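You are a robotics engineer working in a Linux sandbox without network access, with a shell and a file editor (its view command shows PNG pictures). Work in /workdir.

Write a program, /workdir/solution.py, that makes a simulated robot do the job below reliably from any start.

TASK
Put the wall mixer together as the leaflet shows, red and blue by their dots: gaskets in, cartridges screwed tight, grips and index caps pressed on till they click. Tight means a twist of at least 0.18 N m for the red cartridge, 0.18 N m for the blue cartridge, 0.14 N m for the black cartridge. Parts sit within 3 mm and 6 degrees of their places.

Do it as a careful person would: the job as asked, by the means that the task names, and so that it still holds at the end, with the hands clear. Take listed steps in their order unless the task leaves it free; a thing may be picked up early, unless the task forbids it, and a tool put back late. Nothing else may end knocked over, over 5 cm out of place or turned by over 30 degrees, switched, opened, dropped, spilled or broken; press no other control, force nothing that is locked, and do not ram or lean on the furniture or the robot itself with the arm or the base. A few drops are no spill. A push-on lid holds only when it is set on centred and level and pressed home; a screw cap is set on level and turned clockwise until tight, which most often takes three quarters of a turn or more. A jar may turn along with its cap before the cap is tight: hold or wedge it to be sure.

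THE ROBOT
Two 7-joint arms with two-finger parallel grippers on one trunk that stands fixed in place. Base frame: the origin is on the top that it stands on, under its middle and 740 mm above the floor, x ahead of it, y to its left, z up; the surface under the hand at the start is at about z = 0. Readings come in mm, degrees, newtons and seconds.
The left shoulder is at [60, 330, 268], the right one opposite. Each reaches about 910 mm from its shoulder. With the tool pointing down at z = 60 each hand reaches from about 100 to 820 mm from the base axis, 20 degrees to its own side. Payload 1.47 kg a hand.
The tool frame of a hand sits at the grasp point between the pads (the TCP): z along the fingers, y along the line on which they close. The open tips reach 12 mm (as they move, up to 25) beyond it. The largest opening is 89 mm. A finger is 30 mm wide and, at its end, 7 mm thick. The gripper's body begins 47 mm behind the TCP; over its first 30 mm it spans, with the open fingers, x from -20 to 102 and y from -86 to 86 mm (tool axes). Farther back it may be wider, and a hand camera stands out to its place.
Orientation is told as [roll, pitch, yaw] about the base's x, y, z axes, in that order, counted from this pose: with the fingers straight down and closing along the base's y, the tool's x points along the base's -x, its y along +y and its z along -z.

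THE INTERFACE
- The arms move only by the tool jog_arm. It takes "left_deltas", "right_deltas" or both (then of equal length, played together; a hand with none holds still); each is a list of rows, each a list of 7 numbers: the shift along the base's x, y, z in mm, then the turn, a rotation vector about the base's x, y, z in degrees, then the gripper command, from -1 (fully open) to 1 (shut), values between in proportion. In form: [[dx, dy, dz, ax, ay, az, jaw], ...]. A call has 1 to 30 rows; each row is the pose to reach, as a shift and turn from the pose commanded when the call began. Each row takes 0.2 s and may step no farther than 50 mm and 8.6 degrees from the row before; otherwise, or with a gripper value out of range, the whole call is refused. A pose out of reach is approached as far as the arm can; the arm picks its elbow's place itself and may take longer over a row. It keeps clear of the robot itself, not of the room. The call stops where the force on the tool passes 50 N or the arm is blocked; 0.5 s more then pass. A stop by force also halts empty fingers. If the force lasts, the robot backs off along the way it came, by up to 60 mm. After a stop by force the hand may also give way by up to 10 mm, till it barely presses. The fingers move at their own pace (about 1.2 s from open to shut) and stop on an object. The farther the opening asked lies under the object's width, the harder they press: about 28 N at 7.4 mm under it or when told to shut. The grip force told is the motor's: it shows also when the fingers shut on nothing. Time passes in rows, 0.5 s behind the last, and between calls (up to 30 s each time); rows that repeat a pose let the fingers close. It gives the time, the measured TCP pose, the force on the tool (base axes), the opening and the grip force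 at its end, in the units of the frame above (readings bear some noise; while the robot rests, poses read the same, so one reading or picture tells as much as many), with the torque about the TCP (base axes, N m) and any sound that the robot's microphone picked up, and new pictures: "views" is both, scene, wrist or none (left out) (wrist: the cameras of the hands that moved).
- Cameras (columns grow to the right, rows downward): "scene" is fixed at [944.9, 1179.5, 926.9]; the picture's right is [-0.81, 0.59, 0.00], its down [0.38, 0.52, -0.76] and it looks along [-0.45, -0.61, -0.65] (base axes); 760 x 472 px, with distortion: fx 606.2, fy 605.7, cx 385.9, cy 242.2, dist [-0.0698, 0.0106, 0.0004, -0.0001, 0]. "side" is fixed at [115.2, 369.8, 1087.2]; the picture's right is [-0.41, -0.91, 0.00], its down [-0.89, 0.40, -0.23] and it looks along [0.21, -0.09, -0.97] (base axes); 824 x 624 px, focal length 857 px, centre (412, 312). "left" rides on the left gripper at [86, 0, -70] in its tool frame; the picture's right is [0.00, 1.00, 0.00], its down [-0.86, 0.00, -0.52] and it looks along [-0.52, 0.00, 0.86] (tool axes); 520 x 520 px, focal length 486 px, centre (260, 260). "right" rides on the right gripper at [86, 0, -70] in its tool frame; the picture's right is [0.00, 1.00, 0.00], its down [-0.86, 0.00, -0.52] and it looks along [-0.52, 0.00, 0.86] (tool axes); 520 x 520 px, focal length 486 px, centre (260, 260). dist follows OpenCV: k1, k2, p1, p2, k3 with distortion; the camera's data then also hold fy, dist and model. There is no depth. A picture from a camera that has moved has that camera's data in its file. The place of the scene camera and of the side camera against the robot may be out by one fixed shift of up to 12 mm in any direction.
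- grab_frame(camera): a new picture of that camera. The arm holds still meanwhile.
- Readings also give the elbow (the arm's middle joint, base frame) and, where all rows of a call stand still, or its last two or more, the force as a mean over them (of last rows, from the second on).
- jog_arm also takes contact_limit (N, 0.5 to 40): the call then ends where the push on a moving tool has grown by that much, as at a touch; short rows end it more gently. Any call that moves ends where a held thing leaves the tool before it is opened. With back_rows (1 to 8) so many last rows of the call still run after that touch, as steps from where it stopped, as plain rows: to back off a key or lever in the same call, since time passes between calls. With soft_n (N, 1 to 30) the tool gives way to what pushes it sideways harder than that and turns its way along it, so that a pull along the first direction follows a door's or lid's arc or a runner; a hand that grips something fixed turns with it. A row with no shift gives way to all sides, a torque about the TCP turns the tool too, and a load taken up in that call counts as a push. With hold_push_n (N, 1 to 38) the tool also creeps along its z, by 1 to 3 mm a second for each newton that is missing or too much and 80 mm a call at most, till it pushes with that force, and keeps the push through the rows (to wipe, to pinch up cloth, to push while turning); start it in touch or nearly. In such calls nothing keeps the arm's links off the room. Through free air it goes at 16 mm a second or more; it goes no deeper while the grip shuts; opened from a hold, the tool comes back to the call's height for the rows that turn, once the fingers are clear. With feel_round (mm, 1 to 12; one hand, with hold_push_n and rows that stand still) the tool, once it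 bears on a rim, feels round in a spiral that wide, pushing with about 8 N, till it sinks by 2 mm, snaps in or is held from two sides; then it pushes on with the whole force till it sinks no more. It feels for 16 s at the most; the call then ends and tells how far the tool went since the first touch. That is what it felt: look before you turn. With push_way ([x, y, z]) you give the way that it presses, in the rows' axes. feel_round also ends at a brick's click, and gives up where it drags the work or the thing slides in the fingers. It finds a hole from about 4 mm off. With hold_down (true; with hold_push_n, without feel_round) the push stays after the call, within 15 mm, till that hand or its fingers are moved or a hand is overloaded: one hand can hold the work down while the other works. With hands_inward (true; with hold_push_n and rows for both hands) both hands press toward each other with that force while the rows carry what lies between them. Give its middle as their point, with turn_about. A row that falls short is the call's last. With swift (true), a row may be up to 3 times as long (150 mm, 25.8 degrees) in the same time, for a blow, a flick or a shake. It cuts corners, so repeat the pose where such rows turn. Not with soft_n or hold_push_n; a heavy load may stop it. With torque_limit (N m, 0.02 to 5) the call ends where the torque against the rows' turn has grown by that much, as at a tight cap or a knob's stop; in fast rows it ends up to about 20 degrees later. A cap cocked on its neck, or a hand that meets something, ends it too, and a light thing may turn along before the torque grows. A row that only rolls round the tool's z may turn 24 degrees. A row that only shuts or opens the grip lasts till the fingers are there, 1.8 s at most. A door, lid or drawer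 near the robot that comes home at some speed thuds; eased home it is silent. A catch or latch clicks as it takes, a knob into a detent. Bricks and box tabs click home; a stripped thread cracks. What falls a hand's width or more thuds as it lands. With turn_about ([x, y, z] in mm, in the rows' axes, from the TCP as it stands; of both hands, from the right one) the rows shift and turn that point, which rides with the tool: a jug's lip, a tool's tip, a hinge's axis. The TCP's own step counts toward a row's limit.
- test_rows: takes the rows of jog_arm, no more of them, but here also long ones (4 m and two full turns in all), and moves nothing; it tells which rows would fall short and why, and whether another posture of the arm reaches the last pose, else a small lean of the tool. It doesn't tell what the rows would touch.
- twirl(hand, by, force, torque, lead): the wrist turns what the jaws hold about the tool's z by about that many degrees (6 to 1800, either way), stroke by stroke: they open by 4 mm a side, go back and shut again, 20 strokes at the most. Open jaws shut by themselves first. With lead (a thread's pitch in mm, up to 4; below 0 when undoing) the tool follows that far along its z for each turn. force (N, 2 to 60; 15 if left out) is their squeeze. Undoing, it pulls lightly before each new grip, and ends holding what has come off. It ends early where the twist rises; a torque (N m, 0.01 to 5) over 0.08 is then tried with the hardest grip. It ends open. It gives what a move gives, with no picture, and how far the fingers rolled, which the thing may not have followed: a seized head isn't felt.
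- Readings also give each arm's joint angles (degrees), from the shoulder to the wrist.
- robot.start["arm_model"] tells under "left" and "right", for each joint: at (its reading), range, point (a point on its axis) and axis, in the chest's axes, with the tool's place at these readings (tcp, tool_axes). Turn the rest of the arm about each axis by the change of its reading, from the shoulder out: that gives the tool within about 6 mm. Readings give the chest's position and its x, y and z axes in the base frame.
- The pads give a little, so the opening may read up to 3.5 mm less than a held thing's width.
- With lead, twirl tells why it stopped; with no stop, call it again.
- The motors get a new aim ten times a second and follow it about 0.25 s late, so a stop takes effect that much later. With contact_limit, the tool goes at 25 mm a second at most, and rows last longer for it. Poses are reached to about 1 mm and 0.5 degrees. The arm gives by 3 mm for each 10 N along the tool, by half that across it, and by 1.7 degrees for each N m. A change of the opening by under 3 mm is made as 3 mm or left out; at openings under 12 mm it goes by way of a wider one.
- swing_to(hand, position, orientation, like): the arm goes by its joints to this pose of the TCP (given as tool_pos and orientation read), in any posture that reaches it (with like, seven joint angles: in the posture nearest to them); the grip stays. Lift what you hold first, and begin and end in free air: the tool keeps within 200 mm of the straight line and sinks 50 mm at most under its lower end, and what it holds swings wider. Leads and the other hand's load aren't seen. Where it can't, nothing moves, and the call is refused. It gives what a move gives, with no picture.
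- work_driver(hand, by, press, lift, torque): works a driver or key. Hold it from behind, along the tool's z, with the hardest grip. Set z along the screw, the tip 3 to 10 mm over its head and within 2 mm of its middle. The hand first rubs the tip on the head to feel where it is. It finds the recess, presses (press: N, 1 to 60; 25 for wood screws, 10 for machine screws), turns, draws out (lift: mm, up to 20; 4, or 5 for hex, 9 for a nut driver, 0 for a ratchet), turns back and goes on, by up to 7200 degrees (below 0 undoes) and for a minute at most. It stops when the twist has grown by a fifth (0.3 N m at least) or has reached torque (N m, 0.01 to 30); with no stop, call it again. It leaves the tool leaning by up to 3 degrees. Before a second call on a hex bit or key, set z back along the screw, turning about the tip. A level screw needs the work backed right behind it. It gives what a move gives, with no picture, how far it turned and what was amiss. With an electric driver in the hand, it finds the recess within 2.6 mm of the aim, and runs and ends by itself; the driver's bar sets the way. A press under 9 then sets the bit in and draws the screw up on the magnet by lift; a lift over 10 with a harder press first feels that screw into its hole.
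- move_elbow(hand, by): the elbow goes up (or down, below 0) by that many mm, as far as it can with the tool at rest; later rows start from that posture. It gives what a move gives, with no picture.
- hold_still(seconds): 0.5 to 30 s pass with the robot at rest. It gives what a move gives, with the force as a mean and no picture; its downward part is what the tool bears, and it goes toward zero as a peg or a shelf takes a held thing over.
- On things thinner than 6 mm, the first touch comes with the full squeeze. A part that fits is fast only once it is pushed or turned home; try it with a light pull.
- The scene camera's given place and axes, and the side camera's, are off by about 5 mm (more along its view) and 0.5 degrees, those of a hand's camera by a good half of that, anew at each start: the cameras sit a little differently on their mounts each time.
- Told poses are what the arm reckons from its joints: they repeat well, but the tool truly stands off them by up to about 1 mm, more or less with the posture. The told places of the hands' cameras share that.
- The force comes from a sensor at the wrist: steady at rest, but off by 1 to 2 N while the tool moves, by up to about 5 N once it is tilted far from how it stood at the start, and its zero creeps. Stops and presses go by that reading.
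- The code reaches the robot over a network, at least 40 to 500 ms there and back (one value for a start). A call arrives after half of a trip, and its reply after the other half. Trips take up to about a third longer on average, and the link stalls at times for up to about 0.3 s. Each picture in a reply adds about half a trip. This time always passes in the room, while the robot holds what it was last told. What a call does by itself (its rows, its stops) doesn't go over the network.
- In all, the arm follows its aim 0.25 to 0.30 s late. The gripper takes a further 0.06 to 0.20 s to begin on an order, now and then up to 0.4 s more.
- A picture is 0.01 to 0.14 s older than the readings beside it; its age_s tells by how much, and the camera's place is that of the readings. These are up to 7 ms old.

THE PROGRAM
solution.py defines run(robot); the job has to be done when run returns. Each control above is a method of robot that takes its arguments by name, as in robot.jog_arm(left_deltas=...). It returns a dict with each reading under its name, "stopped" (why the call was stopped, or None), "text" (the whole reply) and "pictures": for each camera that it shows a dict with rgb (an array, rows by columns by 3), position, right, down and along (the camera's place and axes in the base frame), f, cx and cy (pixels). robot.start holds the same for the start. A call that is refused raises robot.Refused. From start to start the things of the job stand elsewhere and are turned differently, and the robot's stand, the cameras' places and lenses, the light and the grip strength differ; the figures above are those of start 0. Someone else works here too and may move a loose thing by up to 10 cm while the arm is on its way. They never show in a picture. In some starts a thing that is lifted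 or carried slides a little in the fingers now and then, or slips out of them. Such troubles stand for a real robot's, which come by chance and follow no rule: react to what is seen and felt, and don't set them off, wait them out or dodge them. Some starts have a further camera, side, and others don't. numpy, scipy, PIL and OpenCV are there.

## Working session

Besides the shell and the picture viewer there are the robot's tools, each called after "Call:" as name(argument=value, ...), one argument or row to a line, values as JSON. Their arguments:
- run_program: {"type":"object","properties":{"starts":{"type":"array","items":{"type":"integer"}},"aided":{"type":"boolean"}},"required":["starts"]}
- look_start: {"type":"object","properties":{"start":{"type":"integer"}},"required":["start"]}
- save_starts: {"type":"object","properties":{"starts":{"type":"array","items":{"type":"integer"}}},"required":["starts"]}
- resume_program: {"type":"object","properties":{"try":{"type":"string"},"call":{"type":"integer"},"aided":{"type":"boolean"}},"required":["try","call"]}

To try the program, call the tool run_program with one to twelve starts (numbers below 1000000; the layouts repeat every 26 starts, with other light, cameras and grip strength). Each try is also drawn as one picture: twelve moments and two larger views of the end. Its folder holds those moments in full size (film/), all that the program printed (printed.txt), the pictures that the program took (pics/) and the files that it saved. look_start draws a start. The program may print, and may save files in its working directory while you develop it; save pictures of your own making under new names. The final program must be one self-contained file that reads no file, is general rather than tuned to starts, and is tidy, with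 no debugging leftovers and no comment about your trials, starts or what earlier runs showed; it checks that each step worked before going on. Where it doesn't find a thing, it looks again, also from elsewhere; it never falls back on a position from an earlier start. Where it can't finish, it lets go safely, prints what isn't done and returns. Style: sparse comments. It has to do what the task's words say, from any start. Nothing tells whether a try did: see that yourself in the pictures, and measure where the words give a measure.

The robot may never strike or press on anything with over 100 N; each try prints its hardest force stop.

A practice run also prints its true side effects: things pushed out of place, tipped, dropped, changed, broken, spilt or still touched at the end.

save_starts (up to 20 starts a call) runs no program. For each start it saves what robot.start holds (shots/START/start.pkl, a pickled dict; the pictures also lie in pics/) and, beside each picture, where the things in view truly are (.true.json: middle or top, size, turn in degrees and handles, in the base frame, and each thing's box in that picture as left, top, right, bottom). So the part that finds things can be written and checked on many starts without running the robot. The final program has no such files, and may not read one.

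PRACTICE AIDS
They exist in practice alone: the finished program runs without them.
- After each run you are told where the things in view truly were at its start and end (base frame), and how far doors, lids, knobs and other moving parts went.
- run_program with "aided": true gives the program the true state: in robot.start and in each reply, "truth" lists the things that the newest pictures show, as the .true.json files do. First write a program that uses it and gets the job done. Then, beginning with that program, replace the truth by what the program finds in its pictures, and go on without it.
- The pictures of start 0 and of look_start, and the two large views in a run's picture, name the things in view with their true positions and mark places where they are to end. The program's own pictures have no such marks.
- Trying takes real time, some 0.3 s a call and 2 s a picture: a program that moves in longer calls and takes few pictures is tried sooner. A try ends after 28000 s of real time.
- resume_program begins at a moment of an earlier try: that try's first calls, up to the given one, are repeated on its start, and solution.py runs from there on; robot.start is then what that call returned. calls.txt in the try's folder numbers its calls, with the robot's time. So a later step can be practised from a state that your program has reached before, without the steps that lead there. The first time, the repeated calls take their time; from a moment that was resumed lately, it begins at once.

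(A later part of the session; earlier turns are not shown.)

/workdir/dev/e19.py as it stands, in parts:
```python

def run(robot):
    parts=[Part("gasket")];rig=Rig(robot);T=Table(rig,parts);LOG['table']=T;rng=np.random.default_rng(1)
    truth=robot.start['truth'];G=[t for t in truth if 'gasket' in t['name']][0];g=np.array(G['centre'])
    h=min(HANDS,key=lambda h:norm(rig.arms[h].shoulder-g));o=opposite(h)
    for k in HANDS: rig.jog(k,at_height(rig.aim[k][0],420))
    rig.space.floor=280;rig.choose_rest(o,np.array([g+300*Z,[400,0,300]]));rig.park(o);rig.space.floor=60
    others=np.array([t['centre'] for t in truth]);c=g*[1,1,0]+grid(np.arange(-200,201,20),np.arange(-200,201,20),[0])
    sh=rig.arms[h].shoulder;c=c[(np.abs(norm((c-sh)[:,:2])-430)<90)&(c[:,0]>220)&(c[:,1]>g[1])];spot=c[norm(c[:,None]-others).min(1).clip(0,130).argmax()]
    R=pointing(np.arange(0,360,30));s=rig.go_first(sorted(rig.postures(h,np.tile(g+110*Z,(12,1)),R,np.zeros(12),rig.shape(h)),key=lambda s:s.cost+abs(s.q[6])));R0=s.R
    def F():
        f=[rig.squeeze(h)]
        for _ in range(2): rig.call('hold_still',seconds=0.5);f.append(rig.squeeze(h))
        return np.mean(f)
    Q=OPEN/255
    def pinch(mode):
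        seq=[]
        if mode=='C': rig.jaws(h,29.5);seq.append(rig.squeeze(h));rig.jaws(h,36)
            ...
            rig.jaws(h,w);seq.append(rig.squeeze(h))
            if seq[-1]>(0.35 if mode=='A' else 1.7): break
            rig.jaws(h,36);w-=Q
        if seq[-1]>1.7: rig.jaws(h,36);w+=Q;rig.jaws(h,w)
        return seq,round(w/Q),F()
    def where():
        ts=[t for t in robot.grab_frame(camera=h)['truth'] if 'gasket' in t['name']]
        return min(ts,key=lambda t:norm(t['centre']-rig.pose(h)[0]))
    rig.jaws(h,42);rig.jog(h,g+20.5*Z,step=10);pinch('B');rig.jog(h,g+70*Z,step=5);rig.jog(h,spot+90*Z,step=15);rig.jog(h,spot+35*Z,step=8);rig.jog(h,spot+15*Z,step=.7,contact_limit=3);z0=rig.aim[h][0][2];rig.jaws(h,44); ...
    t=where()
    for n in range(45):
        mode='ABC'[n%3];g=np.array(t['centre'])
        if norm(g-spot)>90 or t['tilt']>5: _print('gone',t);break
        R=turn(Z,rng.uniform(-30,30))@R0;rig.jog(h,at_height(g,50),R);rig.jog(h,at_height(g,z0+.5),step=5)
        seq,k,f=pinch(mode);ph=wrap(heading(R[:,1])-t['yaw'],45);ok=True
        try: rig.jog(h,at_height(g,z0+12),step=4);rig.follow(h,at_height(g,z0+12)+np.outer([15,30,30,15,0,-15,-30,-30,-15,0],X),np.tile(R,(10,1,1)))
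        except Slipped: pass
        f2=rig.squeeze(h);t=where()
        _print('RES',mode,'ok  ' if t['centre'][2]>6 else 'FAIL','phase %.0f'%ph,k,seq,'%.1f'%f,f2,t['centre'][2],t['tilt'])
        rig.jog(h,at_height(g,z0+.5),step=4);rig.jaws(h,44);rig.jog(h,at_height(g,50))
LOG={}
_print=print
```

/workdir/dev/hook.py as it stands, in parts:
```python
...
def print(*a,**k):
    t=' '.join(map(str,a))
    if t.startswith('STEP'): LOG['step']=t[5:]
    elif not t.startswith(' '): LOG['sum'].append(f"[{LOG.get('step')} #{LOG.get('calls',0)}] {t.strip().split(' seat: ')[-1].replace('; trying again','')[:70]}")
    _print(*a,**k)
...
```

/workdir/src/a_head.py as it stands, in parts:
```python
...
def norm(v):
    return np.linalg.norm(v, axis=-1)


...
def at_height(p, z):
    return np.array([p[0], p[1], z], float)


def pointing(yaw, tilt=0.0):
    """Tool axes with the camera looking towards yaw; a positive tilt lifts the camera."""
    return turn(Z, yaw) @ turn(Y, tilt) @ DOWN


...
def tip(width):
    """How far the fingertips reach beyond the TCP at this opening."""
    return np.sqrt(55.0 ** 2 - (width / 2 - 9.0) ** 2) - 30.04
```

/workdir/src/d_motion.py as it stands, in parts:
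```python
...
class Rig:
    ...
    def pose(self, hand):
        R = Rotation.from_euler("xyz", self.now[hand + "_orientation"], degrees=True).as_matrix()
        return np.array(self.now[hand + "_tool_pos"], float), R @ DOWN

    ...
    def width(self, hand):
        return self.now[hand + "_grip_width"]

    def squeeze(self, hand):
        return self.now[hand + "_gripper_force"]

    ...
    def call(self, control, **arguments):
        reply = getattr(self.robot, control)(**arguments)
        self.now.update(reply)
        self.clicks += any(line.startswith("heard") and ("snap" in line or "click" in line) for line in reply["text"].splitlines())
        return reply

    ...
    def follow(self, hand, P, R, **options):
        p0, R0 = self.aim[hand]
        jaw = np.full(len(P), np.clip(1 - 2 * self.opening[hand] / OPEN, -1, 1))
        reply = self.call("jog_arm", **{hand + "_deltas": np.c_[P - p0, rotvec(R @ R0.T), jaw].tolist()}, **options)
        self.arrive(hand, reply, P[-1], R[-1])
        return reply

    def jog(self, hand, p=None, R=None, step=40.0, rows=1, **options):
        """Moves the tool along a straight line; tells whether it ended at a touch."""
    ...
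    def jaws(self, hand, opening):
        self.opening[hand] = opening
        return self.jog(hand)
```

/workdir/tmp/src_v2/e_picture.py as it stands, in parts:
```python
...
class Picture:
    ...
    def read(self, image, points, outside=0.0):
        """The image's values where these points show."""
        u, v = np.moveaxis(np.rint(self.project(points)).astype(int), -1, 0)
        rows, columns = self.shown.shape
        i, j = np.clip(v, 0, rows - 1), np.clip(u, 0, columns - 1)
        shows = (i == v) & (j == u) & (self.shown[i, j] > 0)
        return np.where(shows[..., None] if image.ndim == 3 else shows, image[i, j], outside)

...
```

View /workdir/tmp/m.png

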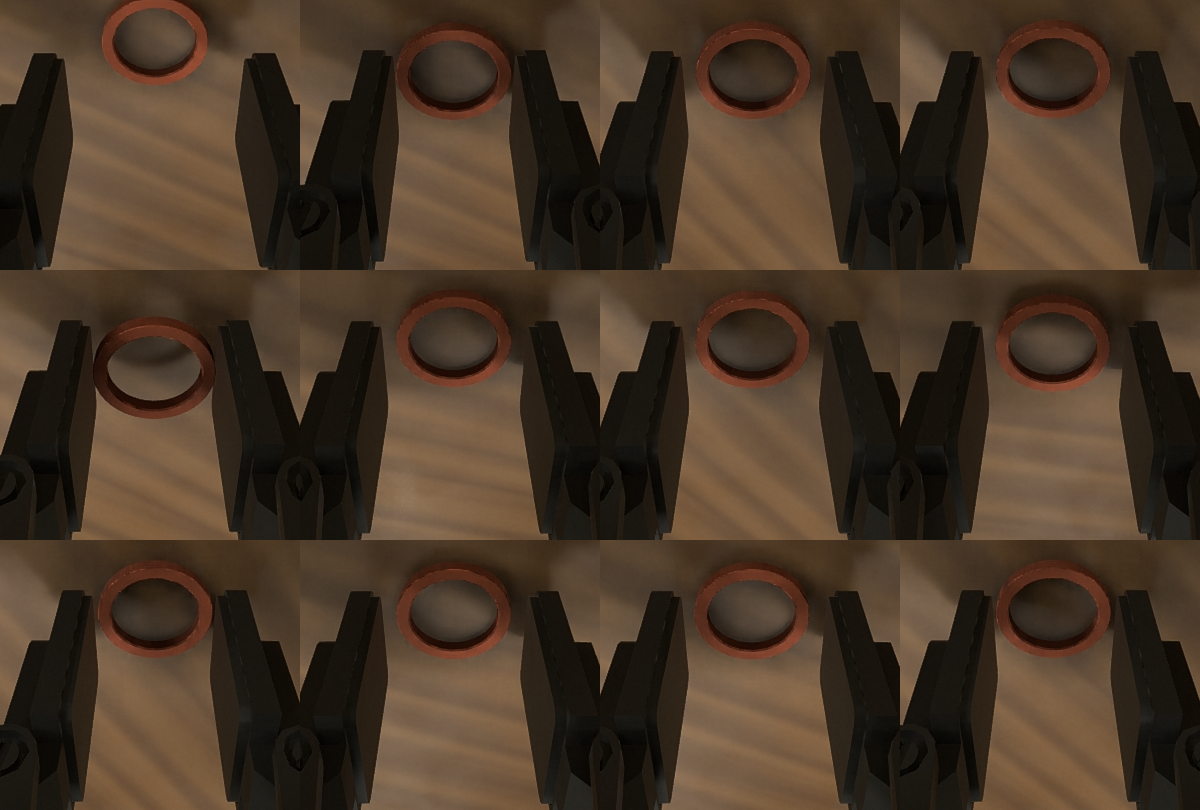

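```bash
cd /workdir && python3 - <<'E'
s=open('dev/e19.py').read()
i=s.index("    rig.jaws(h,42);rig.jog(h,g+20.5*Z")
s=s[:i]+'''    rig.jaws(h,42)
    for depth,w in ((9,30.3),(9,18),(7.5,30.3),(7.5,18),(6.5,30.3),(6.5,18),(5.5,30.3),(5.5,18)):
        p=g+(tip(31.6)-depth)*Z;rig.jog(h,p,step=6,contact_limit=5);rig.jaws(h,w);a=rig.width(h),rig.squeeze(h)
        try: rig.jog(h,p+25*Z,step=4);rig.follow(h,p+25*Z+np.outer([15,30,30,15,0,-15,-30,-30,-15,0],X),np.tile(R0,(10,1,1)));rig.call('hold_still',seconds=15)
        except Slipped: _print('slipped')
        t=where();_print('PEG',depth,w,a,rig.width(h),rig.squeeze(h),(t['centre']-g-25*Z),t['tilt'])
        if norm(t['centre']-g-25*Z)>4: return
        if (depth,w)==(5.5,18): break
        rig.jog(h,p+.5*Z,step=2,contact_limit=3);rig.jaws(h,42);rig.jog(h,p+30*Z)
LOG={}
_print=print
'''
s=s.replace("R=pointing(np.arange(0,360,30));","R=pointing(G['yaw']-90+np.arange(12)*180);")
open('dev/e20.py','w').write(s)
s=open('dev/e19.py').read()
s=s.replace("R=pointing(np.arange(0,360,30));","R=pointing(G['yaw']-90+np.arange(12)*180);")
s=s.replace("range(45)","range(32)").replace("mode='ABC'[n%3]","mode='AB'[n//4%4==3];dz=[0,-.6,-1.2,-2][n%4]").replace("rig.jog(h,at_height(g,z0+.5),step=5)","rig.jog(h,at_height(g,z0+dz),step=3)").replace("ok=True","fz=rig.now[h+'_ft_force'][2],round(rig.pose(h)[0][2]-z0,1)").replace("_print('RES',mode,","_print(dz,fz,mode,").replace("'phase %.0f'%ph,","")
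s=s.replace("def run(robot):","_run20=run\ndef run(robot):\n    if len([t for t in robot.start['truth'] if t['name']=='black cartridge' and t['centre'][2]>30]): return _run20(robot)")
open('dev/e21.py','w').write(s)
E
./build dev/e20.py dev/e21.py
```

```text
1893 solution.py
```

Call:
run_program(
  starts=[3,6],
  aided=true,
)

```text
start 3: the program ran to its end; ended at 23 s after 10 calls; force stops 0; side effects: none; picture: runs/036_start3/film.png
truly, at the start (base frame, mm): fibre gasket middle [161.0, -99.0, 20.0], turned -122.0 degrees; chrome sleeve middle [111.0, -449.0, 16.0], turned 90.0 degrees; fibre gasket middle [123.0, -158.0, 20.0], turned -122.0 degrees; chrome sleeve middle [82.0, -520.0, 16.0], turned -151.0 degrees; chrome sleeve middle [186.0, -437.0, 16.0], turned -68.0 degrees; red cartridge middle [338.0, -187.0, 13.0], turned -129.0 degrees; red banded grip middle [269.0, -742.0, 15.0], turned 104.0 degrees; red index cap middle [314.0, 30.0, 5.0], turned -88.0 degrees; blue cartridge middle [353.0, -78.0, 13.0], turned 54.0 degrees; blue banded grip middle [340.0, -555.0, 15.0], turned -45.0 degrees; blue index cap middle [352.0, -20.0, 5.0], turned 123.0 degrees; black cartridge middle [189.0, -158.0, 32.0], turned -88.0 degrees; black diverter grip middle [194.0, -636.0, 14.0], turned 95.0 degrees; cartridge block middle [164.0, -143.0, 11.0], turned -122.0 degrees
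truly, at the end (base frame, mm): fibre gasket middle [161.0, -98.0, 20.0], turned -123.0 degrees; chrome sleeve middle [111.0, -449.0, 16.0], turned 90.0 degrees; fibre gasket middle [123.0, -158.0, 20.0], turned -122.0 degrees; chrome sleeve middle [82.0, -520.0, 16.0], turned -151.0 degrees; chrome sleeve middle [186.0, -437.0, 16.0], turned -68.0 degrees; red cartridge middle [338.0, -187.0, 13.0], turned -129.0 degrees; red banded grip middle [269.0, -742.0, 15.0], turned 104.0 degrees; red index cap middle [314.0, 30.0, 5.0], turned -88.0 degrees; blue cartridge middle [353.0, -78.0, 13.0], turned 54.0 degrees; blue banded grip middle [340.0, -555.0, 15.0], turned -45.0 degrees; blue index cap middle [352.0, -20.0, 5.0], turned 123.0 degrees; black cartridge middle [189.0, -158.0, 32.0], turned -88.0 degrees; black diverter grip middle [194.0, -636.0, 14.0], turned 95.0 degrees; cartridge block middle [164.0, -143.0, 11.0], turned -122.0 degrees
slipped
PEG 9 30.3 (31.9, 3.4) 30.4 0.0 [  0.   1. -25.] 0

start 6: the program ran to its end; ended at 386 s after 292 calls; force stops 0; side effects: none; picture: runs/036_start6/film.png
truly, at the start (base frame, mm): fibre gasket middle [173.0, -103.0, 20.0], turned -123.0 degrees; chrome sleeve middle [111.0, -462.0, 16.0], turned 18.0 degrees; fibre gasket middle [135.0, -162.0, 20.0], turned -123.0 degrees; chrome sleeve middle [389.0, -689.0, 16.0], turned 138.0 degrees; chrome sleeve middle [160.0, -601.0, 16.0], turned 71.0 degrees; red cartridge middle [378.0, -203.0, 13.0], turned -104.0 degrees; red banded grip middle [250.0, -747.0, 15.0], turned -145.0 degrees; red index cap middle [311.0, 2.0, 5.0], turned -146.0 degrees; blue cartridge middle [441.0, 0.0, 13.0], turned 149.0 degrees; blue banded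 grip middle [318.0, -573.0, 15.0], turned -16.0 degrees; blue index cap middle [181.0, 46.0, 5.0], turned -117.0 degrees; black cartridge middle [334.0, -98.0, 13.0], turned -72.0 degrees; black diverter grip middle [197.0, -497.0, 14.0], turned -19.0 degrees; cartridge block middle [176.0, -147.0, 11.0], turned -123.0 degrees
truly, at the end (base frame, mm): fibre gasket middle [354.0, 100.0, 2.0], turned -119.0 degrees; chrome sleeve middle [111.0, -462.0, 16.0], turned 18.0 degrees; fibre gasket middle [135.0, -162.0, 20.0], turned -123.0 degrees; chrome sleeve middle [389.0, -689.0, 16.0], turned 138.0 degrees; chrome sleeve middle [160.0, -601.0, 16.0], turned 71.0 degrees; red cartridge middle [378.0, -203.0, 13.0], turned -104.0 degrees; red banded grip middle [250.0, -747.0, 15.0], turned -145.0 degrees; red index cap middle [311.0, 2.0, 5.0], turned -146.0 degrees; blue cartridge middle [441.0, 0.0, 13.0], turned 149.0 degrees; blue banded grip middle [318.0, -573.0, 15.0], turned -16.0 degrees; blue index cap middle [181.0, 46.0, 5.0], turned -117.0 degrees; black cartridge middle [334.0, -98.0, 13.0], turned -72.0 degrees; black diverter grip middle [197.0, -497.0, 14.0], turned -19.0 degrees; cartridge block middle [176.0, -147.0, 11.0], turned -123.0 degrees; pipe elbow middle [640.0, 210.0, 24.0], turned 120.0 degrees
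0 (0.1, np.float64(0.2)) A FAIL 90 [0.2, 1.3] 0.6 0.0 2.0 0
-0.6 (2.3, np.float64(-0.1)) A ok   89 [0.1, 0.2, 0.6] 0.5 0.9 14.0 0
-1.2 (2.2, np.float64(0.1)) A FAIL 91 [0.5] 0.3 0.0 2.0 0
-2 (4.7, np.float64(0.1)) A FAIL 91 [1.0] 1.2 0.2 2.0 0
0 (0.4, np.float64(0.0)) A ok   90 [0.0, 0.6] 0.4 0.4 14.0 0
-0.6 (1.6, np.float64(0.2)) A ok   91 [0.6] 0.7 1.0 14.0 0
-1.2 (2.5, np.float64(0.3)) A ok   89 [0.0, 0.0, 1.1] 0.9 1.4 14.0 0
-2 (4.2, np.float64(0.0)) A FAIL 90 [0.1, 0.9] 0.5 0.0 2.0 0
0 (0.7, np.float64(-0.1)) A ok   91 [0.6] 0.6 0.2 14.0 0
-0.6 (0.8, np.float64(-0.1)) A ok   90 [0.3, 0.8] 1.0 1.3 14.0 0
-1.2 (2.4, np.float64(-0.1)) A FAIL 90 [0.2, 1.6] 0.6 0.1 2.0 0
-2 (-0.1, np.float64(0.0)) A FAIL 92 [2.1] 0.1 0.1 2.0 0
0 (-0.2, np.float64(0.0)) B FAIL 83 [0.5, 0.0, 0.6, 1.2, 0.9, 1.0, 1.4, 1.4] 0.0 0.0 2.0 0
-0.6 (1.5, np.float64(-0.1)) B FAIL 83 [0.0, 0.1, 0.0, 0.9, 0.1, 0.0, 0.3, 1.1] 0.0 0.0 2.0 0
-1.2 (-0.3, np.float64(0.1)) B FAIL 83 [0.5, 0.3, 1.2, 1.4, 0.6, 1.6, 0.9, 0.9] 0.0 0.1 2.0 0
-2 (-0.7, np.float64(0.2)) B FAIL 83 [1.4, 0.7, 0.1, 1.3, 0.3, 1.1, 1.2, 0.5] 0.1 0.0 2.0 0
0 (0.1, np.float64(0.1)) A ok   90 [0.0, 1.4] 1.1 0.4 16.0 9
gone {'name': 'fibre gasket', 'centre': [354.0, 100.0, 16.0], 'size': [32.0, 31.0, 4.0], 'yaw': -118.0, 'tilt': 9, 'foot_top_z': [11.0, 22.0]}
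```

```bash
cd /workdir && python3 - <<'E'
s=open('dev/e19.py').read()
s=s.replace("R=pointing(np.arange(0,360,30));","R=pointing(G['yaw']-90+np.arange(12)*180);")
i=s.index("    for n in range(45):")
s=s[:i]+'''    g=np.array(t['centre'])
    def show(tag):
        t=where();p,R=rig.pose(h);_print(tag,rig.width(h),rig.squeeze(h),rig.now[h+'_ft_force'][2],((t['centre']-p)@R).round(),t['centre'][2],t['tilt'],t['size'])
    rig.jog(h,at_height(g,z0),step=3)
    for w in (31.3,30,28,25,20):
        rig.jaws(h,w);show(f'table {w}');rig.jaws(h,40)
    show('open')
    g=np.array([t for t in truth if 'gasket' in t['name']][1]['centre']);rig.jog(h,at_height(spot,90));rig.jog(h,at_height(g,90))
    p=g+(tip(31.6)-9)*Z;rig.jog(h,p,step=6,contact_limit=5);rig.jaws(h,29);show('peg')
    for k in range(1,6):
        try: rig.jog(h,p+2*k*Z)
        except Slipped: _print('slipped')
        show(f'peg up {2*k}')
LOG={}
_print=print
'''
open('dev/e22.py','w').write(s)
E
./build dev/e22.py
```

```text
1854 solution.py
```

Call:
run_program(
  starts=[6],
  aided=true,
)

```text
start 6: the program ran to its end; ended at 68 s after 53 calls; force stops 0; side effects: mixer cold gasket is still touched; picture: runs/037_start6/film.png
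truly, at the start (base frame, mm): fibre gasket middle [173.0, -103.0, 20.0], turned -123.0 degrees; chrome sleeve middle [111.0, -462.0, 16.0], turned 18.0 degrees; fibre gasket middle [135.0, -162.0, 20.0], turned -123.0 degrees; chrome sleeve middle [389.0, -689.0, 16.0], turned 138.0 degrees; chrome sleeve middle [160.0, -601.0, 16.0], turned 71.0 degrees; red cartridge middle [378.0, -203.0, 13.0], turned -104.0 degrees; red banded grip middle [250.0, -747.0, 15.0], turned -145.0 degrees; red index cap middle [311.0, 2.0, 5.0], turned -146.0 degrees; blue cartridge middle [441.0, 0.0, 13.0], turned 149.0 degrees; blue banded grip middle [318.0, -573.0, 15.0], turned -16.0 degrees; blue index cap middle [181.0, 46.0, 5.0], turned -117.0 degrees; black cartridge middle [334.0, -98.0, 13.0], turned -72.0 degrees; black diverter grip middle [197.0, -497.0, 14.0], turned -19.0 degrees; cartridge block middle [176.0, -147.0, 11.0], turned -123.0 degrees
truly, at the end (base frame, mm): fibre gasket middle [354.0, 97.0, 2.0], turned -124.0 degrees; chrome sleeve middle [111.0, -462.0, 16.0], turned 18.0 degrees; fibre gasket middle [135.0, -162.0, 20.0], turned -123.0 degrees; chrome sleeve middle [389.0, -689.0, 16.0], turned 138.0 degrees; chrome sleeve middle [160.0, -601.0, 16.0], turned 71.0 degrees; red cartridge middle [378.0, -203.0, 13.0], turned -104.0 degrees; red banded grip middle [250.0, -747.0, 15.0], turned -145.0 degrees; red index cap middle [311.0, 2.0, 5.0], turned -146.0 degrees; blue cartridge middle [441.0, 0.0, 13.0], turned 149.0 degrees; blue banded grip middle [318.0, -573.0, 15.0], turned -16.0 degrees; blue index cap middle [181.0, 46.0, 5.0], turned -117.0 degrees; black cartridge middle [334.0, -98.0, 13.0], turned -72.0 degrees; black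 diverter grip middle [197.0, -497.0, 14.0], turned -19.0 degrees; cartridge block middle [176.0, -147.0, 11.0], turned -123.0 degrees
table 31.3 31.2 0.8 0.8 [ 0.  0. 23.] 2.0 0 [32.0, 31.0, 4.0]
table 30 30.7 0.9 0.1 [ 0.  0. 23.] 2.0 0 [32.0, 31.0, 4.0]
table 28 28.0 1.3 0.6 [ 0.  0. 23.] 2.0 0 [32.0, 31.0, 4.0]
table 25 25.3 1.4 1.2 [ 0.  0. 23.] 2.0 0 [32.0, 31.0, 4.0]
table 20 20.8 1.2 0.4 [ 0.  0. 23.] 2.0 0 [32.0, 31.0, 4.0]
open 39.7 0.0 0.0 [ 0.  0. 23.] 2.0 0 [32.0, 31.0, 4.0]
peg 31.7 11.1 -0.1 [ 0.  0. 16.] 20.0 1 [32.0, 31.0, 4.0]
peg up 2 30.4 7.8 -0.1 [ 1. -0. 16.] 21.0 1 [32.0, 31.0, 4.0]
peg up 4 31.7 7.7 -0.1 [ 0.  0. 18.] 21.0 1 [32.0, 31.0, 4.0]
peg up 6 30.7 21.2 -0.2 [ 0.  0. 20.] 21.0 0 [32.0, 31.0, 4.0]
slipped
peg up 8 31.2 5.8 -0.2 [ 0.  0. 23.] 20.0 0 [32.0, 31.0, 4.0]
slipped
peg up 10 28.0 0.0 0.4 [ 0. -0. 27.] 20.0 0 [32.0, 31.0, 4.0]
```

```bash
cd /workdir && python3 - <<'E'
import cv2,glob,numpy as np
fs=sorted(glob.glob('/workdir/runs/037_start6/pics/*right.png'));print(len(fs))
ims=[np.uint8(np.clip(cv2.imread(f)[250:520,110:410]*1.8,0,255)) for f in fs[2:14]]
cv2.imwrite('/workdir/tmp/m.png',np.vstack([np.hstack(ims[i:i+4]) for i in range(0,12,4)]))
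E
```

```text
14
```

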